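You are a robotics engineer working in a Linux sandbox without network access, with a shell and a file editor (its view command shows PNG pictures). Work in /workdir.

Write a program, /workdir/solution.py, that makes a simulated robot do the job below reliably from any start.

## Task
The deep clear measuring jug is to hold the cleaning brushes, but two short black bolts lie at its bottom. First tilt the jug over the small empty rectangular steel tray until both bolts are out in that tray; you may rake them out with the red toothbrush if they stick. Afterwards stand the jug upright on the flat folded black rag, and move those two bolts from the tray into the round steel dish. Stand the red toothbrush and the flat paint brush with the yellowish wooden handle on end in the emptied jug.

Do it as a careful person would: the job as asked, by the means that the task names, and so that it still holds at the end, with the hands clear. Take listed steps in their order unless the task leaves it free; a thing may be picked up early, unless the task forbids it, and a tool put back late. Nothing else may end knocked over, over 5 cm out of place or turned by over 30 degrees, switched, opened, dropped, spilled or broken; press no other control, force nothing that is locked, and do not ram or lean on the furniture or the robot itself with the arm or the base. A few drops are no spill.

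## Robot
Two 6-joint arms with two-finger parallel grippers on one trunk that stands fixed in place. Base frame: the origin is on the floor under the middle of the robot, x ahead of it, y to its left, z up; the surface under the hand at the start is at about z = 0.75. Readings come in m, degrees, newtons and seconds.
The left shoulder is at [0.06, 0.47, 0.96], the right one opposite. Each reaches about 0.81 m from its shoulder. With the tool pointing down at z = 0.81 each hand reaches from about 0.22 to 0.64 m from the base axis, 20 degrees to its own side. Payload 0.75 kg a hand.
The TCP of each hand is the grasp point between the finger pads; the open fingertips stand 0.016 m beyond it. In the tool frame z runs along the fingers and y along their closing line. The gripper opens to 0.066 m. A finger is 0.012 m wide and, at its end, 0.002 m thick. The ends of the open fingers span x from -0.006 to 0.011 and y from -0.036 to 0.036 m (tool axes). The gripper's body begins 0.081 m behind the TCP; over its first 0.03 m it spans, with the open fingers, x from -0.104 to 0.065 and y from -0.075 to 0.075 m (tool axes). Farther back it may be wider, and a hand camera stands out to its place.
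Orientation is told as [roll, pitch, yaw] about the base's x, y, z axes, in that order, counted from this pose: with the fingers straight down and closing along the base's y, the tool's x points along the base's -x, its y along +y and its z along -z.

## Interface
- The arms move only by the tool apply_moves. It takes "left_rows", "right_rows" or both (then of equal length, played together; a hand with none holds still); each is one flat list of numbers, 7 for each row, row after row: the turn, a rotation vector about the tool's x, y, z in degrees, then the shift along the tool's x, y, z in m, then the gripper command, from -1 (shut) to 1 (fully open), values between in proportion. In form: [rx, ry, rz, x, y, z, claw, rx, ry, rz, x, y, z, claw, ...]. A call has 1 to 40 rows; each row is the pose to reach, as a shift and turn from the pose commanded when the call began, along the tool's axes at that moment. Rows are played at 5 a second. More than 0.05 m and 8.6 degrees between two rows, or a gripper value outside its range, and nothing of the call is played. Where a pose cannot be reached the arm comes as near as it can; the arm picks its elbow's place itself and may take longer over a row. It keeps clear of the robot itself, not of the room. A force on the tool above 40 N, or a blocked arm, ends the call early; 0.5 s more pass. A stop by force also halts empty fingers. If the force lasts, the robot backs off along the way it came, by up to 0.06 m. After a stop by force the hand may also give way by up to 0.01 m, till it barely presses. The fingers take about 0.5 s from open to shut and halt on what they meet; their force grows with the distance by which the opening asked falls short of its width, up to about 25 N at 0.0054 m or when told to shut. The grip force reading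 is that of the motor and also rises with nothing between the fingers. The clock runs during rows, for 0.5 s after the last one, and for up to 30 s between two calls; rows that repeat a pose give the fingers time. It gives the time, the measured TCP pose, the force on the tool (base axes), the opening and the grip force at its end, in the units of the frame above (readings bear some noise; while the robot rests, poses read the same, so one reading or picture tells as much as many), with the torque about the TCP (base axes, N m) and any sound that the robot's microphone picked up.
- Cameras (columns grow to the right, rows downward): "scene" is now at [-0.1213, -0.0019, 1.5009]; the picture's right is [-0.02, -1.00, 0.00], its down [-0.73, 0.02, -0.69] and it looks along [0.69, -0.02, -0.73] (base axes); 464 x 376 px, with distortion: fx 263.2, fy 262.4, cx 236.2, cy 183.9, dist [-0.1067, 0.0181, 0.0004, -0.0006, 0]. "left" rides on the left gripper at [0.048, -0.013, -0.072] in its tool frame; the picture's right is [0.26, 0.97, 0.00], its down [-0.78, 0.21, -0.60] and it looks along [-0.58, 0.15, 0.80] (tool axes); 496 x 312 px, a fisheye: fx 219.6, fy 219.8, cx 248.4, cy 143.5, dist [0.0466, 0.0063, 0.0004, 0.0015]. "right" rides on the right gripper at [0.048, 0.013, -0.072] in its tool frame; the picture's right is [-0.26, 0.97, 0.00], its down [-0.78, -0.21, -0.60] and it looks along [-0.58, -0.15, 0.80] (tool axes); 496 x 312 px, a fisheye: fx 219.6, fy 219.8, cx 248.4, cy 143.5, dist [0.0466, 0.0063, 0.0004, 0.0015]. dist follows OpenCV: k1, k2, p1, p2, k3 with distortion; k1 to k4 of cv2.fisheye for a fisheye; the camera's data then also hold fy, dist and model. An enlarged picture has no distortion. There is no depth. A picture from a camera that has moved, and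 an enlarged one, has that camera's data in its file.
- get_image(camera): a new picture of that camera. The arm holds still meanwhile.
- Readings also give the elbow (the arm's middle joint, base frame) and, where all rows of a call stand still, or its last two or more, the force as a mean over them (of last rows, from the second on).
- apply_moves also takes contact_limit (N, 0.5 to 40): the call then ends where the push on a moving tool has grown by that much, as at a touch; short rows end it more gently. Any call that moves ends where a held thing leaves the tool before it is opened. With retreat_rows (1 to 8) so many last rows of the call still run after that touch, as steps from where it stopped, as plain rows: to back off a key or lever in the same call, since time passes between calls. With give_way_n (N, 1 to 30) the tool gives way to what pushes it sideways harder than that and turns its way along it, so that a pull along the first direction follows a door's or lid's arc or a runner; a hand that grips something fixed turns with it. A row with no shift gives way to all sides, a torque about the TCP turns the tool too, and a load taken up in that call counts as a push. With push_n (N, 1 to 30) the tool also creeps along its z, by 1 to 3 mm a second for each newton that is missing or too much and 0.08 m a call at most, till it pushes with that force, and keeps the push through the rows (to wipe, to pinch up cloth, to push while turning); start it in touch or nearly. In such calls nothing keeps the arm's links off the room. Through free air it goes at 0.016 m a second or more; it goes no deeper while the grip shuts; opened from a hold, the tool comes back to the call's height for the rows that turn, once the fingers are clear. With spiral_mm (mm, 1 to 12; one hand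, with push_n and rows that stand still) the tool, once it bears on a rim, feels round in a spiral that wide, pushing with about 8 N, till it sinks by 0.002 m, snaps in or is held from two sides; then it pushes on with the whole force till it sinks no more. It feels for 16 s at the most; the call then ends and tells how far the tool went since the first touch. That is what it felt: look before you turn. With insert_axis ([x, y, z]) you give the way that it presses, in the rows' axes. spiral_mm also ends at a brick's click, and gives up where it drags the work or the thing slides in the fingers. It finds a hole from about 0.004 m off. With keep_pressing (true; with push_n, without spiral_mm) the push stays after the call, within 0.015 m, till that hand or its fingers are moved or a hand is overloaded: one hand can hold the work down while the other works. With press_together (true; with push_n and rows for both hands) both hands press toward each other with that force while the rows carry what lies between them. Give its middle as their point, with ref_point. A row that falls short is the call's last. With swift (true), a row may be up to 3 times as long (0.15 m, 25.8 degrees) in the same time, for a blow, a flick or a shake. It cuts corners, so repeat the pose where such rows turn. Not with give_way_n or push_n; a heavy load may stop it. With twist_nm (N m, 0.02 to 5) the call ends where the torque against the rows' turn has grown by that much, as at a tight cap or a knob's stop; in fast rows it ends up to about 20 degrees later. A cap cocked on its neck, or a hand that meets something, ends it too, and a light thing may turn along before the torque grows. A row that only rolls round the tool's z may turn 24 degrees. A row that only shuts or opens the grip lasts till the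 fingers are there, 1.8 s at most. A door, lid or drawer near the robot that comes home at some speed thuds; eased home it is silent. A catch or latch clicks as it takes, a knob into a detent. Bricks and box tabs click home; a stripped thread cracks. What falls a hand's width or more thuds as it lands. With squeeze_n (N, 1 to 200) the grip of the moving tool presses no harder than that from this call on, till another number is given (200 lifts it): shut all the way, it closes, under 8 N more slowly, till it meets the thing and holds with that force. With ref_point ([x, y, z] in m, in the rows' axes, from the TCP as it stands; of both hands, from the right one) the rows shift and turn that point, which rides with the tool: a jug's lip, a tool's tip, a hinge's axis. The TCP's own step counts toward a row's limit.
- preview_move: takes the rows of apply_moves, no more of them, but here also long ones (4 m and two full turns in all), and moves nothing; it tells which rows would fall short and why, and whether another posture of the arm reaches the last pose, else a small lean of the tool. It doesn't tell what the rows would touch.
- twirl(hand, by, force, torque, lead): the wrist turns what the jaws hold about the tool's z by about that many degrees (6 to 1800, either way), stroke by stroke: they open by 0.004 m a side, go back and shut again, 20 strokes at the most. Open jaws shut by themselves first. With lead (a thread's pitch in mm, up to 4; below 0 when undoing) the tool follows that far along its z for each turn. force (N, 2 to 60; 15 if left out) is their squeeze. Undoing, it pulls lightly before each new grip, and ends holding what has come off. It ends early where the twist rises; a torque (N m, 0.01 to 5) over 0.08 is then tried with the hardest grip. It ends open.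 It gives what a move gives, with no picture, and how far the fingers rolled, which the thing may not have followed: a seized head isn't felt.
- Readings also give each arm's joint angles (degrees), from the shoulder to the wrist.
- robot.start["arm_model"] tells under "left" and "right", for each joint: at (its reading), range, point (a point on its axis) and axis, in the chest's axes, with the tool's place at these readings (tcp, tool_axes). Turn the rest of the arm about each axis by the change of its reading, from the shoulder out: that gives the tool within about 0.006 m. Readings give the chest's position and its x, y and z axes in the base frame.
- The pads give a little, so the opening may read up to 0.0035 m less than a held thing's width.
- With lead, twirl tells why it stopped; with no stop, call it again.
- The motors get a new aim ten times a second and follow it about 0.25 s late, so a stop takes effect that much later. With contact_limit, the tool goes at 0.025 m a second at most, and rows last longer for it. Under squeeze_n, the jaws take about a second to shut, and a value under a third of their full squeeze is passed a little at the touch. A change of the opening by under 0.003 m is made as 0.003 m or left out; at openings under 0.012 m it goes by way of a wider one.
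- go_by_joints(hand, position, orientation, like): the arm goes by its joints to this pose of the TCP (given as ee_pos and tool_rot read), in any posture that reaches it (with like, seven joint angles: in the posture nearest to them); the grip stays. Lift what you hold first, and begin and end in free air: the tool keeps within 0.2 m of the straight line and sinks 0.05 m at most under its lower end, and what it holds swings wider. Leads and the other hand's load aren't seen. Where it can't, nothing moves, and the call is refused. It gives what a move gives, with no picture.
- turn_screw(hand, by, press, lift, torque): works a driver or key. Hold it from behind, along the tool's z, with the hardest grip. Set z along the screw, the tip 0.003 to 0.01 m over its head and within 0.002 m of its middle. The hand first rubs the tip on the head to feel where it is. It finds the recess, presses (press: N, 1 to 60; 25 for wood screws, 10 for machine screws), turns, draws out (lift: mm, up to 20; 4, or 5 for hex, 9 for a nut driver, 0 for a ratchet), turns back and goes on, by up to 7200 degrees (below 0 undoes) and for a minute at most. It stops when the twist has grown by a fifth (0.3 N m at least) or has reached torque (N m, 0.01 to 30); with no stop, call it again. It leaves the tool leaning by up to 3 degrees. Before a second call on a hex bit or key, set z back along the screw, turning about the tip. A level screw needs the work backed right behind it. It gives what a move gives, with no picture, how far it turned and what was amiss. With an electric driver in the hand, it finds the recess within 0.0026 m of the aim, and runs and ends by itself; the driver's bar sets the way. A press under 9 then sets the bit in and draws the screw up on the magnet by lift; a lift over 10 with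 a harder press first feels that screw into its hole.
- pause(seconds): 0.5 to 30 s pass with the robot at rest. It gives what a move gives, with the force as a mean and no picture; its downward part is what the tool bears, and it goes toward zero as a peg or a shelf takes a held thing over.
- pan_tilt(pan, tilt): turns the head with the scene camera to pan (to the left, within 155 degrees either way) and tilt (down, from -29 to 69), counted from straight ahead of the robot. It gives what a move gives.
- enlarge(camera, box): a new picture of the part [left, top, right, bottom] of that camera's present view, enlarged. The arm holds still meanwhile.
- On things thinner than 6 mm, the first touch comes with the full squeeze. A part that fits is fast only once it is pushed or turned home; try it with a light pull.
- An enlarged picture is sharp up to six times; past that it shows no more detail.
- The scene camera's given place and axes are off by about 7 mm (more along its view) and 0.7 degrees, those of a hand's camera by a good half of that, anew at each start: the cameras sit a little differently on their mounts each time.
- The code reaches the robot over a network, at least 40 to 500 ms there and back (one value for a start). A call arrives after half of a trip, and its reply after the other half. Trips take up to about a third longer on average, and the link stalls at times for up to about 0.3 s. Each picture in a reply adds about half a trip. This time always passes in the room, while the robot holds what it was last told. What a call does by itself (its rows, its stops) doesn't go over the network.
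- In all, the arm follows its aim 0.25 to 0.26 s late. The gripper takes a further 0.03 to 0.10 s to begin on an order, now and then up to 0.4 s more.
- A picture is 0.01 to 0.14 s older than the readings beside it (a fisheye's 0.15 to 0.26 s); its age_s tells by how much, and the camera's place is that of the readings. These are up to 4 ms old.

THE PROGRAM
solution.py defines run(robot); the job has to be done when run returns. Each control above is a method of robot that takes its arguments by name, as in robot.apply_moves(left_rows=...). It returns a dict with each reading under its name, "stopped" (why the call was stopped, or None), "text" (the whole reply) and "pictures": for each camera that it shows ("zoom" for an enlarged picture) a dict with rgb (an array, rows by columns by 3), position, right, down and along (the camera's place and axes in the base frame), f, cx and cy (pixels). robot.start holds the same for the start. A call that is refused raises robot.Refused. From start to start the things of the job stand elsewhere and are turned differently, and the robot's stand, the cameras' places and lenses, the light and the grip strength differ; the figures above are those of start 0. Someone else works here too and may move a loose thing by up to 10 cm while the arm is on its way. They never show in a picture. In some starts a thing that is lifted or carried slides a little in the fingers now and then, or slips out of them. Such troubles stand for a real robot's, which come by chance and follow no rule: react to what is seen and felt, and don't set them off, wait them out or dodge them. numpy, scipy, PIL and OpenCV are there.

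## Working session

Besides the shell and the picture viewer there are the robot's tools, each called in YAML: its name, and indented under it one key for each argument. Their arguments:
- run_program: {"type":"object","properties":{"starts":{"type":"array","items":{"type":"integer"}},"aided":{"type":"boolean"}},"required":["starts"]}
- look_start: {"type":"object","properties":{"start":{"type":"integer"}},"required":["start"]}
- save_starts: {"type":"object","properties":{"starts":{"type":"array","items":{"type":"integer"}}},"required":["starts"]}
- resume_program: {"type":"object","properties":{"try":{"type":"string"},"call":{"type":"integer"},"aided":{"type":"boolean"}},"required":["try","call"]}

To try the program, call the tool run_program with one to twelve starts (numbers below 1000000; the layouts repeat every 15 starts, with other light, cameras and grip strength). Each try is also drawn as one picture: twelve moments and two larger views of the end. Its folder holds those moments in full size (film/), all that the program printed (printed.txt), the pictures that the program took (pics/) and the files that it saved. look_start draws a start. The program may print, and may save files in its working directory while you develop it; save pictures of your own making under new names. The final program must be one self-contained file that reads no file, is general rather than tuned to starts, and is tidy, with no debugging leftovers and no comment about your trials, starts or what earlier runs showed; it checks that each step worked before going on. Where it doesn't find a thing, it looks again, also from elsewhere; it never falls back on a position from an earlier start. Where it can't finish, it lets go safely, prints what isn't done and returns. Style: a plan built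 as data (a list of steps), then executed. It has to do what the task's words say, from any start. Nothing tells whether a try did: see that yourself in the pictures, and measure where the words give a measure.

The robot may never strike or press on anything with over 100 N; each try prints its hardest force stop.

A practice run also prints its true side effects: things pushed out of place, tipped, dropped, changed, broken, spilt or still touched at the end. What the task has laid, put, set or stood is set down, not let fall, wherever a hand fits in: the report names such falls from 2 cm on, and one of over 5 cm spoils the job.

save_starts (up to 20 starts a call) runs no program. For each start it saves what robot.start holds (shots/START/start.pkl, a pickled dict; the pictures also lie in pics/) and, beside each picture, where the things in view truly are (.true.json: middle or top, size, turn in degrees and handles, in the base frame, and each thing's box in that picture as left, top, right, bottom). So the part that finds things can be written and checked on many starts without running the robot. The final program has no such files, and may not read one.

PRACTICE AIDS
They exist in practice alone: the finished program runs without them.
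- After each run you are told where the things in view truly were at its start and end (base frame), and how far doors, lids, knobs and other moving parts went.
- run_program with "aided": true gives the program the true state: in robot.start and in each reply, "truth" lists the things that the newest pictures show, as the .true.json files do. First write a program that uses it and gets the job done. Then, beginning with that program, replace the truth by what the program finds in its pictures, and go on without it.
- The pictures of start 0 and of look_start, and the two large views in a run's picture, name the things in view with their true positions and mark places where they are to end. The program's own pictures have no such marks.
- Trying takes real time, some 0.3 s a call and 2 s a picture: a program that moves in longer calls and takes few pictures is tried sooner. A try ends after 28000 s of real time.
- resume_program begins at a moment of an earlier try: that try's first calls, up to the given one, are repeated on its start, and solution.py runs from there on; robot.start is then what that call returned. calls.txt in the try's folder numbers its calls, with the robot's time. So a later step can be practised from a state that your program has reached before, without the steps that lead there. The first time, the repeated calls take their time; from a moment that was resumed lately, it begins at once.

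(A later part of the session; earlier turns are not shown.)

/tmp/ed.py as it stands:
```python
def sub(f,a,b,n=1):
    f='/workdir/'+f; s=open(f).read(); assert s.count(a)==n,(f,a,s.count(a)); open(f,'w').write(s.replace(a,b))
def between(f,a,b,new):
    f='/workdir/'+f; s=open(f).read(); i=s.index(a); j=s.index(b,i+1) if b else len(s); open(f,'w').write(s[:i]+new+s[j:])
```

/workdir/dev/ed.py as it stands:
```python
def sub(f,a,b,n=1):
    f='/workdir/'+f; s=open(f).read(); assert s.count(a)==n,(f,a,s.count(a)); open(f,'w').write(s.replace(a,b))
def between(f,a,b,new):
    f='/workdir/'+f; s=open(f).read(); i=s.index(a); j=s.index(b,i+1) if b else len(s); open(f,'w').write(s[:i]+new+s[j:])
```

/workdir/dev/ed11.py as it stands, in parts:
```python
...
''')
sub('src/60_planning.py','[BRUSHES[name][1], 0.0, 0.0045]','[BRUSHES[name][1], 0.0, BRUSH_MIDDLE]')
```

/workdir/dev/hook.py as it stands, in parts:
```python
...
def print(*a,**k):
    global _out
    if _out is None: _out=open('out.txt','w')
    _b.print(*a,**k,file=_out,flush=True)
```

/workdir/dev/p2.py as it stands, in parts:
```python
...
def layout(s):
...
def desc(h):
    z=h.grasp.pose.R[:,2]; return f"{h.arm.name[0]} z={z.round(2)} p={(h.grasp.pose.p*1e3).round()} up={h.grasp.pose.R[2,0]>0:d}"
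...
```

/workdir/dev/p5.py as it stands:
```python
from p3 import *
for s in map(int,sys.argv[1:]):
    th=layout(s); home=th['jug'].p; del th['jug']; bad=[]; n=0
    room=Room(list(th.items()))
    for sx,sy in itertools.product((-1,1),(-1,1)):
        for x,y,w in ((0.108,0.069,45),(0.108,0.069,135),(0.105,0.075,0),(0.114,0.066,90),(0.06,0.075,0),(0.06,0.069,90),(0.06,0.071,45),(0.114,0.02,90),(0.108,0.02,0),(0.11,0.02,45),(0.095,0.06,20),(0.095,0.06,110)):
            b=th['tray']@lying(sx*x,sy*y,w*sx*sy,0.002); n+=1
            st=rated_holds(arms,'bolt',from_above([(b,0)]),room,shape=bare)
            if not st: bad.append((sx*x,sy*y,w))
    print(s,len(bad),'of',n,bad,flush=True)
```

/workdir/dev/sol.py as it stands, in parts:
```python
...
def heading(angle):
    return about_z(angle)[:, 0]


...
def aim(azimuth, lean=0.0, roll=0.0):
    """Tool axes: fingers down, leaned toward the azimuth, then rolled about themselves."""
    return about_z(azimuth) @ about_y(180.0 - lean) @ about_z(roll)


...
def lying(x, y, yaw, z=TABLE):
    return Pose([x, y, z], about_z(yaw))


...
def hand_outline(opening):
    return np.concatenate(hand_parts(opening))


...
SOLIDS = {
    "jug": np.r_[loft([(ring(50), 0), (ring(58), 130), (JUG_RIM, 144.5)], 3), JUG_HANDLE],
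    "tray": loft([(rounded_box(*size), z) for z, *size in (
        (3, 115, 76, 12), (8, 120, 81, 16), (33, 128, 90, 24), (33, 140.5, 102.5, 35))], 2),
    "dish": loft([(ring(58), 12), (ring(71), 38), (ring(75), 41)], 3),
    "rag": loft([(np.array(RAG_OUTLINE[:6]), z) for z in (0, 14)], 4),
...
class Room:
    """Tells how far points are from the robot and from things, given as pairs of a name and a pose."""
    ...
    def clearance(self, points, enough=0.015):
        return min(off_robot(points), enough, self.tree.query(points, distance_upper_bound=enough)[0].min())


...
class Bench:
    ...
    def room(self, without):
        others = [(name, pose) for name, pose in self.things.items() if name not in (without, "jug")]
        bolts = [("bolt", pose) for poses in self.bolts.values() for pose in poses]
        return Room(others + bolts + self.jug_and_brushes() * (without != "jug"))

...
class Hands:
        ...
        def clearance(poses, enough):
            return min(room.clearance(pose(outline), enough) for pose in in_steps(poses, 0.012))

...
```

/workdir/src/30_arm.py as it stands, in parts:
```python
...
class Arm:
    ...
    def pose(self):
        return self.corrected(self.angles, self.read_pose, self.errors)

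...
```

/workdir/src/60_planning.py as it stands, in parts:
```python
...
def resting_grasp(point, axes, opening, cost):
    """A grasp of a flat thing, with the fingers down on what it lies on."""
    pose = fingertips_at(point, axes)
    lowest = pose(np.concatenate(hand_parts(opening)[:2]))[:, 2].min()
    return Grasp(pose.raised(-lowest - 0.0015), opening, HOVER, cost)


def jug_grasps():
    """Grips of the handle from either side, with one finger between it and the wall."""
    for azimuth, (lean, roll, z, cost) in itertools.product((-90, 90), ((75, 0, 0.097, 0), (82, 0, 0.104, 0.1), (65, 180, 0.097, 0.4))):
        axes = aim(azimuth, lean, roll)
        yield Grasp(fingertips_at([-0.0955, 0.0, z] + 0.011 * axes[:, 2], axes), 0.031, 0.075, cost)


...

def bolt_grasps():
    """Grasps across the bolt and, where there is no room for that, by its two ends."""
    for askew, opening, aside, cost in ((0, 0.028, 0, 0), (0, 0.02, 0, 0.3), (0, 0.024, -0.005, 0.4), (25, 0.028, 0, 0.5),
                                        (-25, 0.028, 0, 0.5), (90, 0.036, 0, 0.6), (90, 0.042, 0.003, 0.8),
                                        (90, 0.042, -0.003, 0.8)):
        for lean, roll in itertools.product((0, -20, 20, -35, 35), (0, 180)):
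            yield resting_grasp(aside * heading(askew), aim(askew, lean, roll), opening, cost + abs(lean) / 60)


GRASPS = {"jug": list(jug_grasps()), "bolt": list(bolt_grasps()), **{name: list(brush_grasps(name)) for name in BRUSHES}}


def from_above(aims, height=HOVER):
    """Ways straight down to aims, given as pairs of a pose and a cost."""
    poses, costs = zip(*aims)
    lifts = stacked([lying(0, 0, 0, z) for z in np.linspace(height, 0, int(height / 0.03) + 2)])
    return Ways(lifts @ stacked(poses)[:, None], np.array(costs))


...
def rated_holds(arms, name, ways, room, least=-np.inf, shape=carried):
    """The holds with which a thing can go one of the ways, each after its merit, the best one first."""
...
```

```bash
cd /workdir/dev && python3 - <<'E'
from ed import *
between('src/60_planning.py','''def bolt_grasps():''','''GRASPS =''','''def bolt_grasps():
    """Grasps across the bolt and, where there is no room for that, by its two ends or askew."""
    kinds = [(0, 0.028, 0, 0), (0, 0.02, 0, 0.3), (0, 0.024, -0.005, 0.4), (25, 0.028, 0, 0.5), (-25, 0.028, 0, 0.5),
             (90, 0.036, 0, 0.6), (90, 0.042, 0.003, 0.8), (90, 0.042, -0.003, 0.8)]
    kinds += [(askew, 0.03, aside, 1.5) for askew in (-70, -45, -20, 0, 20, 45, 70, 90) for aside in (-0.005, 0.005)]
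    for askew, opening, aside, cost in kinds:
        for lean, roll in itertools.product((0, -20, 20, -35, 35), (0, 180)):
            yield resting_grasp(aside * heading(askew), aim(askew, lean, roll), opening, cost + abs(lean) / 60)


''')
sub('src/60_planning.py','''    for azimuth, (lean, roll, z, cost) in itertools.product((-90, 90), ((75, 0, 0.097, 0), (82, 0, 0.104, 0.1), (65, 180, 0.097, 0.4))):
''','''    kinds = ((75, 0, 0.097, 0), (82, 0, 0.104, 0.1), (65, 180, 0.097, 0.4), (62, 0, 0.1, 1.5), (55, 180, 0.1, 1.5))
    for azimuth, (lean, roll, z, cost) in itertools.product((-90, 90), kinds):
''')
E
cd ..; ./build.sh dev/dbg.py; cd dev; export OMP_NUM_THREADS=1 OPENBLAS_NUM_THREADS=1; python3 p5.py 0 5 | cut -c1-900 &
python3 - <<'E'
from p3 import *
for s,xy in((0,(0.435,-0.128)),(10,(0.512,-0.136))):
  for w in(60,75,90,105,120):
    th=layout(s); th['jug']=lying(*xy,w); room=Room([(n,p) for n,p in th.items() if n!='jug'])
    st=rated_holds(arms,'jug',from_above([(th['jug'],0)]),room,shape=bare); print(s,w,round(room.clearance(th['jug'](SOLIDS['jug']),0.05),3),[(round(m,1),desc(h)) for m,h in st[:2]])
for g in GRASPS['jug']:
    P=g.pose(hand_outline(g.opening)); print(g.cost,g.pose.R[:,2].round(2),'lowest',P[:,2].min().round(3),'to jug',KDTree(SOLIDS['jug']).query(P)[0].min().round(4))
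E
wait
```

```text
0 60 0.035 [(np.float64(2.0), 'r z=[ 0.   -0.97 -0.26] p=[-96.   4. 103.] up=0'), (np.float64(1.8), 'r z=[ 0.   -0.99 -0.14] p=[-96.   4. 109.] up=0')]
0 75 0.039 [(np.float64(2.0), 'r z=[ 0.   -0.97 -0.26] p=[-96.   4. 103.] up=0'), (np.float64(1.7), 'r z=[ 0.   -0.99 -0.14] p=[-96.   4. 109.] up=0')]
0 90 0.039 [(np.float64(1.6), 'r z=[ 0.   -0.97 -0.26] p=[-96.   4. 103.] up=0'), (np.float64(1.2), 'r z=[ 0.   -0.99 -0.14] p=[-96.   4. 109.] up=0')]
0 105 0.039 []
0 120 0.039 []
10 60 0.049 [(np.float64(2.0), 'r z=[ 0.   -0.97 -0.26] p=[-96.   4. 103.] up=0'), (np.float64(1.9), 'r z=[ 0.   -0.99 -0.14] p=[-96.   4. 109.] up=0')]
10 75 0.042 [(np.float64(2.0), 'r z=[ 0.   -0.97 -0.26] p=[-96.   4. 103.] up=0'), (np.float64(1.9), 'r z=[ 0.   -0.99 -0.14] p=[-96.   4. 109.] up=0')]
10 90 0.041 [(np.float64(1.7), 'r z=[ 0.   -0.97 -0.26] p=[-96.   4. 103.] up=0'), (np.float64(1.4), 'r z=[ 0.   -0.99 -0.14] p=[-96.   4. 109.] up=0')]
10 105 0.042 []
10 120 0.05 []
0 [ 0.   -0.97 -0.26] lowest 0.057 to jug 0.0058
0.1 [ 0.   -0.99 -0.14] lowest 0.054 to jug 0.0074
0.4 [ 0.   -0.91 -0.42] lowest 0.03 to jug 0.0049
1.5 [ 0.   -0.88 -0.47] lowest 0.081 to jug 0.0016
1.5 [ 0.   -0.82 -0.57] lowest 0.058 to jug 0.0016
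0 [ 0.    0.97 -0.26] lowest 0.057 to jug 0.0058
0.1 [ 0.    0.99 -0.14] lowest 0.054 to jug 0.0074
0.4 [ 0.    0.91 -0.42] lowest 0.03 to jug 0.0049
1.5 [ 0.    0.88 -0.47] lowest 0.081 to jug 0.0016
1.5 [ 0.    0.82 -0.57] lowest 0.058 to jug 0.0016
0 20 of 48 [(-0.108, -0.069, 45), (-0.108, -0.069, 135), (-0.105, -0.075, 0), (-0.114, -0.066, 90), (-0.06, -0.075, 0), (-0.108, 0.069, 45), (-0.108, 0.069, 135), (-0.105, 0.075, 0), (-0.114, 0.066, 90), (-0.06, 0.075, 0), (-0.06, 0.069, 90), (-0.06, 0.071, 45), (0.108, -0.069, 45), (0.108, -0.069, 135), (0.105, -0.075, 0), (0.114, -0.066, 90), (0.108, 0.069, 45), (0.108, 0.069, 135), (0.105, 0.075, 0), (0.114, 0.066, 90)]
5 17 of 48 [(-0.108, -0.069, 45), (-0.108, -0.069, 135), (-0.105, -0.075, 0), (-0.114, -0.066, 90), (-0.108, 0.069, 45), (-0.108, 0.069, 135), (-0.105, 0.075, 0), (-0.114, 0.066, 90), (-0.06, 0.075, 0), (0.108, -0.069, 45), (0.108, -0.069, 135), (0.105, -0.075, 0), (0.114, -0.066, 90), (0.108, 0.069, 45), (0.108, 0.069, 135), (0.105, 0.075, 0), (0.114, 0.066, 90)]
```

```bash
cd /workdir && wc -l src/*.py && cat src/00_head.py src/10_geometry.py && cat build.sh
```

```text
   22 src/00_head.py
  118 src/10_geometry.py
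  139 src/20_views.py
  308 src/25_things.py
   81 src/27_shapes.py
  233 src/30_arm.py
  164 src/40_calibration.py
  129 src/50_rig.py
  209 src/60_planning.py
  470 src/70_job.py
   41 src/80_plan.py
 1914 total
"""Empty a measuring jug of two bolts, put the bolts in a dish and stand two brushes in the jug.

The program first calibrates its arms and cameras against each other on the grain of the bench.
It then finds each thing by its outline and colours, and works through a list of steps, each of
which is checked in new pictures before the next one begins.
"""
import functools
import itertools
import math
from collections import namedtuple

import cv2
import numpy as np
from scipy.optimize import least_squares
from scipy.spatial import ConvexHull, KDTree
from scipy.spatial.transform import Rotation

TABLE = 0.75                                # height of the bench
BENCH = (0.15, 0.88, -0.62, 0.62)           # x and y range in which things are sought
HANDS = ("right", "left")


# ---------------------------------------------------------------- geometry

UP = np.array([0.0, 0.0, 1.0])


class Trouble(Exception):
    """A step could not be done as planned."""


def unit(v):
    v = np.asarray(v, float)
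    return v / (np.linalg.norm(v, axis=-1, keepdims=True) + 1e-12)


def wrap(angle):
    return (angle + 180.0) % 360.0 - 180.0


def turn(vector):
    """Rotation matrix of a rotation vector in degrees."""
    return cv2.Rodrigues(np.radians(np.asarray(vector, float)))[0]


def turn_vector(matrix):
    return Rotation.from_matrix(matrix).as_rotvec(degrees=True)


def about_y(angle):
    c, s = math.cos(math.radians(angle)), math.sin(math.radians(angle))
    return np.array([[c, 0.0, s], [0.0, 1.0, 0.0], [-s, 0.0, c]])


def about_z(angle):
    c, s = math.cos(math.radians(angle)), math.sin(math.radians(angle))
    return np.array([[c, -s, 0.0], [s, c, 0.0], [0.0, 0.0, 1.0]])


def heading(angle):
    return about_z(angle)[:, 0]


def bearing(v):
    return math.degrees(math.atan2(v[1], v[0]))


def span(a, b):
    """Distance between two points as seen from above."""
    return math.hypot(a[0] - b[0], a[1] - b[1])


def at_height(point, z):
    return np.array([point[0], point[1], z])


def aim(azimuth, lean=0.0, roll=0.0):
    """Tool axes: fingers down, leaned toward the azimuth, then rolled about themselves."""
    return about_z(azimuth) @ about_y(180.0 - lean) @ about_z(roll)


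class Pose:
    """A place p with axes R, or an array of them."""

    def __init__(self, p, R):
        self.p, self.R = np.array(p, float), np.array(R, float)

    def __matmul__(self, other):
        return Pose(self.p + (self.R @ other.p[..., None])[..., 0], self.R @ other.R)

    def __getitem__(self, index):
        return Pose(self.p[index], self.R[index])

    def __call__(self, points):
        return np.asarray(points, float) @ self.R.T + self.p

    def inverse(self):
        return Pose(-self.R.T @ self.p, self.R.T)

    def shifted(self, by):
        return Pose(self.p + by, self.R)

    def raised(self, by):
        return self.shifted(by * UP)

    def toward(self, other, share):
        swing = turn_vector(other.R @ self.R.T)
        return Pose(self.p + share * (other.p - self.p), turn(share * swing) @ self.R)

    def gap(self, other):
        """Distance in m and angle in degrees to another pose."""
        cosine = (np.trace(other.R @ self.R.T) - 1) / 2
        return np.linalg.norm(other.p - self.p), math.degrees(math.acos(min(1.0, max(-1.0, cosine))))

    @property
    def yaw(self):
        return bearing(self.R[:, 0])

    @property
    def tilt(self):
        return math.degrees(math.acos(min(1.0, max(-1.0, self.R[2, 2]))))


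def stacked(poses):
    return Pose([pose.p for pose in poses], [pose.R for pose in poses])


def in_steps(poses, length=0.02, angle=6.0):
    """The same chain of poses with no step longer than this."""
    steps = poses[:1]
    for a, b in zip(poses, poses[1:]):
        count = int(max(np.divide(a.gap(b), (length, angle)))) + 1
        steps += [a.toward(b, (k + 1) / count) for k in range(count)]
    return steps


def lying(x, y, yaw, z=TABLE):
    return Pose([x, y, z], about_z(yaw))


#!/bin/bash
# build.sh            -> final file;  build.sh extra.py ... -> with development hooks
cd /workdir
if [ $# -eq 0 ]; then cat src/*.py > solution.py; else cat src/*.py dev/hook.py "$@" > solution.py; fi
cat src/*.py > dev/sol.py
python3 -m py_compile solution.py
```

```bash
cd /workdir && cat src/60_planning.py
```

```text
# ---------------------------------------------------------------- grasps and ways

# the tool's pose in the thing's own axes, the opening, and how far the hand comes along its fingers
Grasp = namedtuple("Grasp", "pose opening stroke cost")
Hold = namedtuple("Hold", "arm name grasp")
# for each way a thing's poses from the approach to the aim, and whether it rests there without the hand
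Ways = namedtuple("Ways", "poses cost rests", defaults=[True])
HOVER = 0.045                               # a hand looks once more from this far off its aim
TIGHT, ROOMY = 0.003, 0.010                 # the least clearance, and the one beyond which more is of no use


def fingertips_at(point, axes):
    return Pose(point - axes @ TIP, axes)


def backed(pose, by):
    """A tool pose drawn back along the fingers."""
    return pose.shifted(-by * pose.R[..., 2])


def resting_grasp(point, axes, opening, cost):
    """A grasp of a flat thing, with the fingers down on what it lies on."""
    pose = fingertips_at(point, axes)
    lowest = pose(np.concatenate(hand_parts(opening)[:2]))[:, 2].min()
    return Grasp(pose.raised(-lowest - 0.0015), opening, HOVER, cost)


def jug_grasps():
    """Grips of the handle from either side, with one finger between it and the wall."""
    kinds = ((75, 0, 0.097, 0), (82, 0, 0.104, 0.1), (65, 180, 0.097, 0.4), (62, 0, 0.1, 1.5), (55, 180, 0.1, 1.5))
    for azimuth, (lean, roll, z, cost) in itertools.product((-90, 90), kinds):
        axes = aim(azimuth, lean, roll)
        yield Grasp(fingertips_at([-0.0955, 0.0, z] + 0.011 * axes[:, 2], axes), 0.031, 0.075, cost)


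def brush_grasps(name):
    """Grasps near the end of the handle and, mainly to shift a brush, elsewhere along it."""
    for lean, sideways in itertools.product((40, 47, 30), (0, -10, 10)):
        cost = abs(lean - 40) / 50 + abs(sideways) / 15
        yield resting_grasp([BRUSHES[name][0] + 0.021, 0, 0], turn([sideways, 0, 0]) @ aim(0, lean), 0.032, cost)
    for x, opening, cost in ((-0.04, 0.03, 2.0), (-0.015, 0.03, 2.0), (-0.068, 0.03, 3.0), (0.03, 0.044, 3.0), (0.062, 0.044, 4.0)):
        for lean, sideways, roll in itertools.product((0, -20, 20, -42, 42), (0, -10, 10, -24, 24), (0, 180)):
            yield resting_grasp([x, 0, 0], turn([sideways, 0, 0]) @ aim(0, lean, roll), opening,
                                cost + (sideways / 12) ** 2 + (abs(lean) > 20))


def bolt_grasps():
    """Grasps across the bolt and, where there is no room for that, by its two ends or askew."""
    kinds = [(0, 0.028, 0, 0), (0, 0.02, 0, 0.3), (0, 0.024, -0.005, 0.4), (25, 0.028, 0, 0.5), (-25, 0.028, 0, 0.5),
             (90, 0.036, 0, 0.6), (90, 0.042, 0.003, 0.8), (90, 0.042, -0.003, 0.8)]
    kinds += [(askew, 0.03, aside, 1.5) for askew in (-70, -45, -20, 0, 20, 45, 70, 90) for aside in (-0.005, 0.005)]
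    for askew, opening, aside, cost in kinds:
        for lean, roll in itertools.product((0, -20, 20, -35, 35), (0, 180)):
            yield resting_grasp(aside * heading(askew), aim(askew, lean, roll), opening, cost + abs(lean) / 60)


GRASPS = {"jug": list(jug_grasps()), "bolt": list(bolt_grasps()), **{name: list(brush_grasps(name)) for name in BRUSHES}}


def from_above(aims, height=HOVER):
    """Ways straight down to aims, given as pairs of a pose and a cost."""
    poses, costs = zip(*aims)
    lifts = stacked([lying(0, 0, 0, z) for z in np.linspace(height, 0, int(height / 0.03) + 2)])
    return Ways(lifts @ stacked(poses)[:, None], np.array(costs))


def pouring_ways(tray, most):
    """Ways to tip the jug over its spout by so many degrees, the lip low over the tray."""
    def tipped(azimuth, tilt):
        axes = about_z(azimuth) @ about_y(tilt)
        height = np.interp(tilt, (0, 25, 60, 90, 110), (0.205, 0.18, 0.12, 0.05, 0.03))
        return Pose(tray.p - 0.055 * heading(azimuth) + height * UP - axes @ JUG_LIP, axes)

    azimuths = np.arange(0, 360, 10)
    return Ways(stacked([stacked([tipped(a, tilt) for tilt in np.linspace(0, most, 11)]) for a in azimuths]),
                0.5 * np.abs(np.sin(np.radians(azimuths - tray.yaw))), rests=False)


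def rag_ways(rag):
    """Ways to stand the jug on the middle of the rag's wide part."""
    return from_above((lying(*rag(RAG_MIDDLE)[:2], yaw, TABLE + FLOORS["rag"][1]), 0) for yaw in range(0, 360, 10))


def basin_ways(name, basin):
    """Ways to bring a bolt down to the floor of the dish or the tray; the higher ones are a last resort."""
    floor, spots = basin.p + FLOORS[name][1] * UP, [*ring(0.018, 8), (0.0, 0.0)]
    return from_above(((Pose(floor + [*spot, gap + abs(pitch) / 6000], about_z(yaw) @ about_y(pitch)), cost + abs(pitch) / 200)
                       for gap, cost in ((0.003, 0.0), (0.008, 0.3), (0.025, 2.0)) for spot in spots
                       for yaw, pitch in itertools.product(range(0, 360, 20), range(-54, 55, 6))), 0.05)


def standing(name, foot, toward, lean, facing):
    """The pose of a brush on its bristles, leaning toward one azimuth and with its upper side to another."""
    axes = turn(lean * heading(toward + 90)) @ about_z(facing) @ about_y(90)
    return Pose(foot - axes @ [BRUSHES[name][1], 0.0, BRUSH_MIDDLE], axes)


def jug_ways(jug, name):
    """Ways to lower a brush into the jug until its bristles nearly touch the floor."""
    def aims():
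        for gap, facing, turned in itertools.product((0.003, 0.012), range(0, 360, 15), range(0, 360, 45)):
            for lean, shift, cost in ((9, 0.019, 0.0), (12, 0.008, 0.3), (0, 0.02, 0.3)):
                foot = jug.p + (JUG_FLOOR + gap) * UP + shift * heading(facing + turned)
                yield standing(name, foot, facing + turned, lean, facing), cost + 40 * gap

    return from_above(aims(), JUG_HEIGHT + 0.02)


def spare_ways(name, home, room):
    """Ways to set a thing aside on the bare strip of the bench from the jug's first place to the front."""
    spots = [lying(home[0] - back, home[1] + aside, yaw) for back in (0.0, 0.05, 0.1) for aside in (0.0, -0.05, 0.05)
             for yaw in range(0, 360, 20)]
    gaps = np.array([room.clearance(spot(SOLIDS[name][::3]), 0.04) for spot in spots])
    return from_above(zip(spots, np.where(gaps > 0.012, 1 - gaps / 0.04, 5.0)))


def bare(hold):
    return hand_outline(hold.grasp.opening)


def carried(hold):
    """The hand and what it holds, in tool axes."""
    load = SOLIDS[hold.name]
    return np.r_[bare(hold), hold.grasp.pose.inverse()(load[::len(load) // 600 + 1])]


def comfort(arm, chains):
    """Up to one for chains of tool poses that keep the joints off their limits."""
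    slack = arm.slack(chains)
    return np.where(slack > 4, np.minimum(slack, 20) / 20, -np.inf)


def freedom(arm, poses, outline, room, wanted):
    """Up to one for a chain of tool poses, reached from above, with room all round; minus infinity if less than wanted."""
    clear = ROOMY
    for pose in (*poses[::-1], poses[0].raised(0.05), poses[0].raised(0.1)):
        clear = min(clear, room.clearance(pose(outline), ROOMY), pose(HAND_CORNERS)[:, 2].min() - TABLE - 0.006)
        if clear < max(TIGHT, wanted * ROOMY):
            return -np.inf
    for pose in (poses[0], poses[-1]):
        read = arm.links.forward(arm.solve(pose))       # the robot keeps clear of itself by its own readings
        if off_robot(read(outline)) < -0.001 or room.clearance(arm.forearm(pose), 0.06) < 0.045 or arm.gets_stuck(pose):
            return -np.inf
    return clear / ROOMY


def legs(hold, ways, shape):
    """The tool's chains on the ways, and those of the open hand at their ends, each with the outline that moves."""
    chains = ways.poses @ hold.grasp.pose
    strokes = stacked([lying(0, 0, 0, -share * hold.grasp.stroke) for share in (1.0, 0.5, 0.0)])
    return [(chains, shape(hold))] + [(chains[:, -1:] @ strokes, bare(hold))] * ways.rests


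def best_way(holds, ways, room, least=-np.inf, shape=carried):
    """The way that suits all the holds best, and its merit; None if no way has more merit than the least."""
    if least >= 2 * len(holds):
        return None, least
    moves, chosen = [(hold.arm, legs(hold, ways, shape)) for hold in holds], None
    hopes = sum(1 + np.min([comfort(arm, chains) for chains, _ in parts], 0) for arm, parts in moves) - ways.cost
    for k in np.argsort(-hopes):
        merit = hopes[k]
        if merit <= least + 0.02:
            break
        for arm, parts in moves:
            free = 1.0
            for chains, outline in parts:
                if merit + free - 1 > least:
                    free = min(free, freedom(arm, chains[k], outline, room, least - merit + 1))
            merit += free - 1
        if merit > least:
            least, chosen = merit, ways.poses[k]
    return chosen, least


def best_first(rated):
    return sorted(rated, key=lambda pair: -pair[0])


def rated_holds(arms, name, ways, room, least=-np.inf, shape=carried):
    """The holds with which a thing can go one of the ways, each after its merit, the best one first."""
    rated = []
    for arm, grasp in itertools.product(arms, GRASPS[name]):
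        hold = Hold(arm, name, grasp)
        way, merit = best_way([hold], ways, room, least + grasp.cost, shape)
        if way is not None:
            rated.append((merit - grasp.cost, hold))
    return best_first(rated)


def best_hold(starts, ways, room):
    """Of rated holds, the one that best goes one of the ways, or None, and the merit of both parts."""
    least, chosen = 0.0, None
    for merit, hold in starts:
        way, finish = best_way([hold], ways, room, least - merit)
        if way is not None:
            least, chosen = merit + finish, hold
    return chosen, least


def best_detour(starts, finishes, spare, room):
    """Of rated holds, one with which to set a thing aside so that another can finish, and the way; or None."""
    least, chosen = -np.inf, None
    for (merit, hold), (finish, second) in itertools.product(starts[:32], finishes[:8]):
        way, between = best_way([hold, second], spare, room, max(least - merit - finish, 2.0))
        if way is not None:
            least, chosen = merit + between + finish, (hold, way)
    return chosen
```

```bash
cd /workdir && cat src/70_job.py src/80_plan.py
```

```text
# ---------------------------------------------------------------- keeping track of the things

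STRAY = 0.12                                # a thing is sought this far round its last place
THINGS = ("tray", "dish", "rag", "jug", *BRUSHES)


def surroundings(points, margin):
    """The corners of a box round the points, wider by the margin."""
    points = np.reshape(points, (-1, 3))
    low, high = points.min(0) - [margin, margin, 0], points.max(0) + [margin, margin, 0]
    return np.array(list(itertools.product(*zip(low, high))))


class Bench:
    """What is known of the things on the bench, and the ways to look at them."""

    def __init__(self, rig):
        self.rig = rig
        self.things = {}                    # the last known pose of each thing that rests on the bench
        self.bolts = {"tray": [], "dish": []}
        self.stood = {}                     # the brushes in the jug, in its axes
        self.first_sight = None

    def jug_and_brushes(self):
        jug = self.things.get("jug")
        return [("jug", jug)] + [(name, jug @ pose) for name, pose in self.stood.items()] if jug else []

    def room(self, without):
        others = [(name, pose) for name, pose in self.things.items() if name not in (without, "jug")]
        bolts = [("bolt", pose) for poses in self.bolts.values() for pose in poses]
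        return Room(others + bolts + self.jug_and_brushes() * (without != "jug"))

    def views_of(self, points, arm=None):
        return [self.rig.look(camera, points) for camera in ["scene"] + ([arm.name] if arm else [])]

    def rest_height(self, name, point):
        for below in ("tray", "dish", "rag"):
            if below != name and below in self.things and rests_on(below, self.things[below], point):
                return TABLE + FLOORS[below][1]
        return TABLE

    def spot(self, views, name, grid, z=TABLE, yaw=0.0, swing=180.0):
        """The likeliest pose of a thing within the grid, on what it would rest on there, and its rating."""
        pose = search(views, name, grid, z, yaw, swing)
        height = self.rest_height(name, pose.p)
        if height != z:
            pose = search(views, name, Grid.around(pose.p, 0.015, grid.step), height, pose.yaw, 30.0, count=1)
        return pose, rating(views, KINDS[name].probes, pose)

    def finds(self, views, name, point=None, radius=STRAY):
        """Seeks a thing round a point or on the whole bench, and notes its pose if it is there."""
        kind = KINDS[name]
        if name in BRUSHES and "jug" in self.things:
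            views = [view.without(self.things["jug"](JUG_CONTENTS)) for view in views]
        pose, score = self.spot(views, name, Grid(BENCH, kind.step) if point is None else Grid.around(point, radius, kind.step))
        if score >= kind.enough:
            self.things[name] = pose
        return score >= kind.enough

    def finds_again(self, name, arm=None):
        """Seeks a thing near its last place. Partly hidden, it only has to show that it is still there."""
        last, (model, _, step, enough) = self.things[name], KINDS[name]
        views = self.views_of(surroundings(last(model.points), 0.06), arm)
        stayed = refine(functools.partial(likeness, views, model), last, (0.003, 0.003, 0), (0, 0, 2), caution=0.005)
        staying = rating(views, model, stayed, 0.25)
        pose, score = self.spot(views, name, Grid.around(last.p, STRAY, step), last.p[2], last.yaw, 50.0)
        distance, angle = last.gap(pose)
        if score >= enough and (distance < 0.015 and angle < 15 or score > 1.25 * staying):
            self.things[name] = pose
            return True
        return staying >= 0.7 * enough or arm is not None and share_seen(views, model, last) < 0.3

    def sight(self, name, arm):
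        """Looks again, also with this hand's camera, at a thing that the hand is near."""
        if not (self.finds_bolt_again(arm) if name == "bolt" else self.finds_again(name, arm)):
            raise Trouble(f"the {name} is no longer seen in its place")

    def locate(self, *names):
        """Finds things with the hands free: near their last places, else anywhere, else with the hand cameras."""
        for name in names:
            self.rig.use(None)
            if name in self.things and self.finds_again(name) or self.finds([mosaic(self.rig.survey())], name):
                continue
            points = [self.things[name].p] if name in self.things else []
            for point in points + [[x, y, TABLE] for x in (0.32, 0.56) for y in (-0.1, -0.35, 0.2)]:
                around = surroundings(point, 0.2)
                if self.finds(self.views_of(around, self.rig.peek(around, floor=CRUISE + 0.08)), name, point, 0.18):
                    break
            else:
                raise Trouble(f"the {name} cannot be found")

    def take_stock(self, views):
        """Notes the poses of all things that the head's survey shows, and returns it as one view."""
        overview = mosaic(views)
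        for name in THINGS:
            if name not in self.stood and not (name in self.things and self.finds([overview], name, self.things[name].p)):
                self.finds([overview], name)
        return overview

    def count_bolts(self, place, expected):
        """Counts the bolts in the tray or the dish, quarter by quarter; if they are too few, also from over each quarter."""
        self.locate(place)
        pose, (outline, height) = self.things[place], FLOORS[place]
        half = np.r_[np.max(outline, 0) * 5e-4, 0.0]
        floor, found = pose.raised(height), []
        corners = np.c_[square(-1, 1, -1, 1), np.zeros(4)]
        for middles in [corners * half, *(corners[:, None] * half)]:
            arm = self.rig.peek(floor(middles))
            for middle in middles:
                grid = Grid.around(floor(middle), np.linalg.norm(half), 0.001)
                view = self.rig.look(arm.name, floor(middle + corners * (half + 0.018)))
                found += find_bolts(view, grid, floor.p[2], rests_on(place, pose, grid.points(0), 0.004))
            self.bolts[place] = [bolt.pose for bolt in sure_bolts(found)[:2]]
            if len(self.bolts[place]) >= expected:
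                break
        return len(self.bolts[place])

    def finds_bolt_again(self, arm):
        """Seeks the bolt that is to be taken near its last place, keeping the sense of its axis."""
        last = self.things["bolt"]
        view = self.rig.look(arm.name, surroundings(last.p, 0.045))
        found = sure_bolts(find_bolts(view, Grid.around(last.p, 0.03, 0.001), last.p[2]))
        found = [bolt for bolt in found if all(span(bolt.pose.p, other.p) > 0.005 for other in self.bolts["tray"])]
        if not found:
            return view.shows(last(SOLIDS["bolt"])).mean() < 0.8
        _, pose, stance = min(found, key=lambda bolt: span(bolt.pose.p, last.p))
        self.things["bolt"] = Pose(pose.p, about_z(last.yaw + (stance.tilt < 1) * wrap(2 * (pose.yaw - last.yaw)) / 2))
        return True

    def stray_bolts(self):
        """Seeks bolts on the bench: at dark spots that were not there at first, and along the way from tray to dish."""
        def outside(grid):
            return ~np.any([rests_on(name, self.things[name], grid.points(0), -0.02) for name in self.bolts], 0)

        self.locate("tray", "dish")
        grid = Grid(BENCH, 0.002)
        now, then = (dark_spots(view, grid, TABLE) for view in (mosaic(self.rig.survey()), self.first_sight))
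        new = (now - cv2.dilate(then, disc(3))) * outside(grid)
        points = [at_height(grid.place(*cell), TABLE) for cell in peaks(new, 5, 20) if new[cell] > 0.2]
        tray, dish = self.things["tray"].p, self.things["dish"].p
        for point in points + list(np.linspace(tray, dish, 6)[2:5]):
            around, grid = surroundings(point, 0.07), Grid.around(point, 0.06, 0.001)
            view = self.rig.look(self.rig.peek(around).name, around)
            found = sure_bolts(find_bolts(view, grid, self.rest_height("bolt", point), outside(grid)))
            if found:
                return [bolt.pose for bolt in found]
        return []

    def sees_standing(self, name):
        """Looks into the jug for a brush, with the head and from one or more other sides."""
        self.locate("jug")
        jug = self.things["jug"]
        around = surroundings(jug(JUG_CONTENTS), 0.01)
        views, side = self.views_of(around), bearing(jug.p - self.rig.eye("scene").p)
        for azimuth in (side - 90, side + 90, side):
            views.append(self.rig.look(self.rig.peek(around, aim(azimuth, 45)[:, 2], CRUISE + 0.02).name, around))
            pose, score = find_standing(views, name, jug)
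            if score >= STANDING_ENOUGH:
                self.stood[name] = jug.inverse() @ pose
                return True
        self.stood.pop(name, None)
        return False


# ---------------------------------------------------------------- handling them

LOW = TABLE + 0.075                         # a load is carried at this height where nothing tall is near
INLAND = 0.35                               # beyond this x, a load that slips stays on the bench


class Hands:
    """Takes, carries and sets down one thing at a time."""

    def __init__(self, rig, bench):
        self.rig, self.bench = rig, bench
        self.hold = None
        self.failed = []                    # holds that went wrong, and are less likely to be chosen again
        self.spare_place = None             # the far end of a bare strip of the bench

    def holding(self):
        return self.hold is not None and self.hold.arm.opening > 0.0015

    def check_hold(self):
        """Makes sure that the thing is in the fingers, and notes how it sits there."""
        arm, name, grasp = self.hold
        if not self.holding():
            raise Trouble(f"the {name} has slipped out of the fingers")
        if name == "bolt":
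            return
        inverse, kind = grasp.pose.inverse(), KINDS[name]
        views = self.bench.views_of(surroundings((arm.pose @ inverse)(SOLIDS[name]), 0.02), arm)
        model = kind.probes._replace(points=inverse(kind.probes.points))
        slide, caution = (0.005, 0.008) if name == "jug" else (0.002, 0.03)
        seat = refine(functools.partial(likeness, views, model), arm.pose, (slide, 0.001, slide), (1.5, 5, 1.5), TIP, 4000, caution)
        if rating(views, model, seat) >= kind.enough:
            self.hold = Hold(arm, name, grasp._replace(pose=grasp.pose @ seat.inverse() @ arm.pose))

    def close_on(self, hold):
        """Shuts the fingers on a thing. If a stop halts them, it eases off and lets them go on."""
        arm, name, grasp = hold
        self.hold = Hold(arm, name, grasp._replace(pose=self.bench.things[name].inverse() @ arm.pose))
        try:
            arm.set_opening(0.0)
        except Trouble:
            arm.follow([arm.pose.raised(0.001)])
            self.rig.call("pause", seconds=1.0)
        if not self.holding():
            raise Trouble(f"the fingers missed the {name}")
        if name == "bolt" and 0.0135 < arm.opening < 0.018:
            self.release()
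            raise Trouble("the fingers did not get one bolt squarely")
        del self.bench.things[name]

    def lift_off(self):
        """Lifts what was grasped: first a little aside if it lies under something, then away from the bench's edge."""
        arm, name, grasp = self.hold
        outline, room, start = carried(self.hold), self.bench.room(name), arm.pose.raised(0.004)

        def clearance(poses, enough):
            return min(room.clearance(pose(outline), enough) for pose in in_steps(poses, 0.012))

        def room_to_rise(aside):
            poses = [start.shifted(0.015 * unit(aside)), start.shifted(aside), start.shifted(aside).raised(JUG_HEIGHT)]
            return clearance(poses, 0.005) if arm.slack(stacked(poses[:2])) > 0 else -1.0

        aside = np.zeros(3)
        if room_to_rise(aside) < 0.005:
            aside = max([aside] + [length * heading(azimuth) for length in (0.015, 0.035, 0.06)
                                   for azimuth in range(0, 360, 30)], key=room_to_rise)
        if aside.any():
            arm.follow([start, start.shifted(aside)], 0.005)
        top = start.shifted(aside).raised(HOVER)
        inward = max(0.0, INLAND - (top @ grasp.pose.inverse()).p[0]) * heading(0)
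        ends = (top.shifted(share * inward) for share in (1.0, 0.75, 0.5, 0.25))
        free = (end for end in ends if arm.slack(stacked([top, end])) > 4 and clearance([top, end, end.raised(0.1)], 0.02) > 0.011)
        arm.follow([top, next(free, top)], 0.02)

    def take(self, hold):
        """Closes in on a thing, looking twice on the way, grasps it and lifts it. Gives up if it has moved."""
        arm, name, grasp = hold
        things = self.bench.things
        planned = things[name]
        self.rig.use(arm)
        arm.set_opening(grasp.opening)
        arm.travel(backed(planned @ grasp.pose, grasp.stroke))
        for share, within in ((0.8, 0.003), (0.35, 0.0015)):
            self.bench.sight(name, arm)
            distance, angle = planned.gap(things[name])
            if distance > 0.01 or angle > 15:
                return False
            arm.settle(backed(things[name] @ grasp.pose, share * grasp.stroke), within)
        arm.touch_down(things[name] @ grasp.pose)
        self.close_on(hold)
        self.lift_off()
        self.check_hold()
        return True

    def carry(self, target):
        """Takes the laden hand to the target, low unless the jug is in the way."""
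        arm, outline, tall = self.hold.arm, carried(self.hold), Room(self.bench.jug_and_brushes())
        route = arm.route(target, LOW, outline)
        if any(tall.clearance(np.r_[pose(outline), arm.forearm(pose)], 0.06) < 0.05 for pose in route):
            route = arm.route(target, CRUISE, outline)
        arm.sweep(route, 0.03, 7.0)

    def bring(self, ways_of, goal=None):
        """Carries the held thing to the start of the best way, looks again and returns the tool's poses on it."""
        for trip in range(5):
            arm, name, grasp = self.hold
            ways = ways_of()
            starts = ways.poses[:, 0] @ grasp.pose
            turns = Rotation.from_matrix(starts.R @ arm.pose.R.T).magnitude()
            moves = np.linalg.norm(starts.p - arm.pose.p, axis=1)
            ways = ways._replace(cost=ways.cost + (0.1 * turns if trip == 0 else turns + 5 * moves))
            way = best_way([self.hold], ways, self.bench.room(name))[0]
            if way is None:
                raise Trouble(f"the hand finds no way with the {name}")
            poses = way @ grasp.pose
            distance, angle = arm.pose.gap(poses[0])
            if trip > 0 and distance < 0.035 and angle < 20:
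                return poses
            self.carry(poses[0])
            self.check_hold()
            if goal:
                self.bench.sight(goal, arm)
        raise Trouble(f"the way with the {self.hold.name} keeps changing")

    def put(self, ways_of, goal=None):
        """Sets the held thing down at the end of the best way, lets go and draws back. Returns its pose."""
        poses = self.bring(ways_of, goal)
        arm, name, grasp = self.hold
        arm.settle(poses[0], 0.003)
        arm.settle(poses[-1].raised(0.012), 0.002)
        arm.touch_down(poses[-1])
        if not self.holding():
            raise Trouble(f"the {name} has slipped out of the fingers")
        pose = arm.pose @ grasp.pose.inverse()
        self.release()
        return lying(*pose.p[:2], pose.yaw, self.bench.rest_height(name, pose.p))

    def release(self):
        """Opens the fingers and draws them back."""
        (arm, _, grasp), self.hold = self.hold, None
        arm.set_opening(grasp.opening)
        arm.follow([backed(arm.pose, grasp.stroke).raised(0.002)])

    def spare_ways(self, name):
        return spare_ways(name, self.spare_place, self.bench.room(name))

    def holds(self, name):
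        """The rated holds with which a thing can be taken where it lies."""
        here = from_above([(self.bench.things[name], 0.0)])
        rated = rated_holds(self.rig.arms.values(), name, here, self.bench.room(name), shape=bare)
        return best_first((merit - 0.4 * self.failed.count(hold), hold) for merit, hold in rated)

    def detour(self, starts, ways, least):
        """One of the rated holds, and the way to a spot from where the thing can go one of the ways; or None."""
        name = starts[0][1].name
        room = self.bench.room(name)
        return best_detour(starts, rated_holds(self.rig.arms.values(), name, ways, room, least), self.spare_ways(name), room)

    def put_aside(self, way):
        name = self.hold.name
        ways = from_above((way[-1] @ lying(0, 0, yaw, 0), abs(yaw) / 20) for yaw in (0, -10, 10, -20, 20))
        self.bench.things[name] = self.put(lambda: ways)

    def fetch(self, name, ways):
        """Takes a thing so that it can go one of the ways, if need be after moving it to a better place."""
        may_shift = True
        for _ in range(5):
            starts = self.holds(name)
            if not starts:
                raise Trouble(f"no hand can take the {name} where it lies")
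            hold, merit = best_hold(starts, ways, self.bench.room(name))
            detour = may_shift and merit < 2.3 and self.detour(starts, ways, max(0.0, merit - 1.0))
            if not (detour or hold):
                raise Trouble(f"no hand can take the {name} where it has to go")
            hold = detour[0] if detour else hold
            try:
                taken = self.take(hold)
            except Trouble:
                self.failed.append(hold)
                raise
            if taken and not detour:
                return
            if taken:
                self.put_aside(detour[1])
                may_shift = False
        raise Trouble(f"the {name} keeps moving")

    def let_go(self):
        """Sets down what is still held, and takes both hands out of the way."""
        if self.holding():
            self.check_hold()
            name = self.hold.name
            ways = basin_ways("tray", self.bench.things["tray"]) if name == "bolt" else self.spare_ways(name)
            self.bench.things[name] = self.put(lambda: ways)
        if self.hold:
            self.release()
        self.rig.use(None)


# ---------------------------------------------------------------- the steps of the job

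class Job:
    """Each step, and the check that it has worked."""

    def __init__(self, robot):
        self.rig = Rig(robot)
        self.bench = Bench(self.rig)
        self.hands = Hands(self.rig, self.bench)
        self.things = self.bench.things
        self.pours = self.bolt_trips = 0
        self.troubled = False

    def recover(self):
        self.hands.let_go()
        self.things.pop("bolt", None)
        if self.bench.first_sight:
            self.bench.take_stock(self.rig.survey())
        self.troubled = False

    def get_bearings(self):
        self.bench.first_sight = self.bench.take_stock(self.rig.calibrate())
        self.bench.locate(*(name for name in THINGS if name not in self.things))
        self.hands.spare_place = self.things["jug"].p

    def has_bearings(self):
        return self.hands.spare_place is not None

    def pour(self):
        """Tips the jug over the tray, further each time. A bolt that has jumped out of the tray is put back instead."""
        def ways():
            return pouring_ways(self.things["tray"], most)

        strays = self.bench.stray_bolts() if self.pours else []
        if strays:
            return self.shift_bolt(strays, "tray")
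        most = min(125 + 12 * self.pours, 150)
        self.bench.locate("tray", "jug")
        self.hands.fetch("jug", ways())
        poses, arm = self.hands.bring(ways, "tray"), self.hands.hold.arm
        steep = int(10 * 85 / most) + 1
        arm.follow(list(poses[:steep]), 0.025, 6.0)
        self.pours += 1
        arm.follow(list(poses[steep:]), 0.012, 2.0)
        arm.follow(list(poses[::-1].raised(0.02)), 0.025, 7.0)
        self.hands.check_hold()
        detour = self.hands.detour([(0.0, self.hands.hold)], rag_ways(self.things["rag"]), 0.0)
        if detour:
            self.hands.put_aside(detour[1])
        self.hands.let_go()

    def bolts_are_out(self):
        return self.pours > 0 and self.bench.count_bolts("tray", 2) == 2

    def stand_jug(self):
        def ways():
            return rag_ways(self.things["rag"])

        self.hands.fetch("jug", ways())
        self.things["jug"] = self.hands.put(ways, "rag")

    def jug_is_on_rag(self):
        self.bench.locate("rag", "jug")
        return span(self.things["jug"].p, self.things["rag"](RAG_MIDDLE)) < 0.02

    def shift_bolt(self, bolts, goal):
        """Moves one of the bolts into the tray or the dish; the fingers may push the other one only if they have to."""
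        def ways():
            return basin_ways(goal, self.things[goal])

        resting = [bolt for bolt in self.bench.bolts["tray"] if bolt not in bolts]
        for bolt, others in [(one, [other for other in bolts if other is not one]) for one in bolts] + [(bolts[0], [])]:
            self.things["bolt"], self.bench.bolts["tray"] = bolt, resting + others
            if self.hands.holds("bolt"):
                break
        self.hands.fetch("bolt", ways())
        self.hands.put(ways, goal)

    def move_bolt(self):
        self.bench.locate("dish")
        self.bench.count_bolts("tray", max(1, 2 - len(self.bench.bolts["dish"])))
        bolts = self.bench.bolts["tray"] or self.bench.stray_bolts()
        if not bolts:
            raise Trouble("no bolt is left to be seen")
        self.bolt_trips += 1
        self.shift_bolt(bolts, "dish")

    def bolts_are_in_dish(self, count):
        return self.bolt_trips >= count and self.bench.count_bolts("dish", count) >= count

    def stand_brush(self, name):
        def ways():
            return jug_ways(self.things["jug"], name)

        self.bench.locate("jug", name)
        self.hands.fetch(name, ways())
        self.hands.put(ways, "jug")

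    def brush_stands(self, name):
        return name not in self.things and self.bench.sees_standing(name)

    def clear_hands(self):
        self.hands.let_go()

    def hands_are_clear(self):
        return self.hands.hold is None and all(self.rig.is_parked(arm) for arm in self.rig.arms.values())


# ---------------------------------------------------------------- the plan

# what is to be achieved, the skill that does it, and the check that it holds
Step = namedtuple("Step", "words do done")
BEARINGS = Step("calibrate and find all things", Job.get_bearings, Job.has_bearings)
POUR = Step("tilt the jug until both bolts lie in the tray", Job.pour, Job.bolts_are_out)
JUG = Step("stand the jug upright on the rag", Job.stand_jug, Job.jug_is_on_rag)
BOLTS = [Step(f"move the {which} bolt into the dish", Job.move_bolt, functools.partial(Job.bolts_are_in_dish, count=count))
         for count, which in ((1, "first"), (2, "second"))]
STAND = [Step(f"stand the {name} in the jug", functools.partial(Job.stand_brush, name=name),
              functools.partial(Job.brush_stands, name=name)) for name in BRUSHES]
CLEAR = Step("take the hands clear", Job.clear_hands, Job.hands_are_clear)
PLAN = [BEARINGS, POUR, JUG, *BOLTS, *STAND,
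        JUG, BOLTS[1], *STAND,              # what has to hold at the end is checked, and mended, once more
        CLEAR]
TRIES = 5


def achieve(job, step):
    """Works on a step until its check holds or the tries are spent."""
    for tried in range(TRIES + 1):
        try:
            if job.troubled:
                job.recover()
            if step.done(job):
                return True
            if tried < TRIES:
                step.do(job)
        except Trouble as trouble:
            print(f"While trying to {step.words}: {trouble}.")
            job.troubled = True
    return False


def run(robot):
    job, achieved = Job(robot), {}
    for step in PLAN:
        possible = step in (BEARINGS, CLEAR) or job.has_bearings()
        achieved[step.words] = possible and achieve(job, step)
    undone = [words for words, done in achieved.items() if not done]
    print("Not done: " + "; ".join(undone) + "." if undone else "The job is done.")
```

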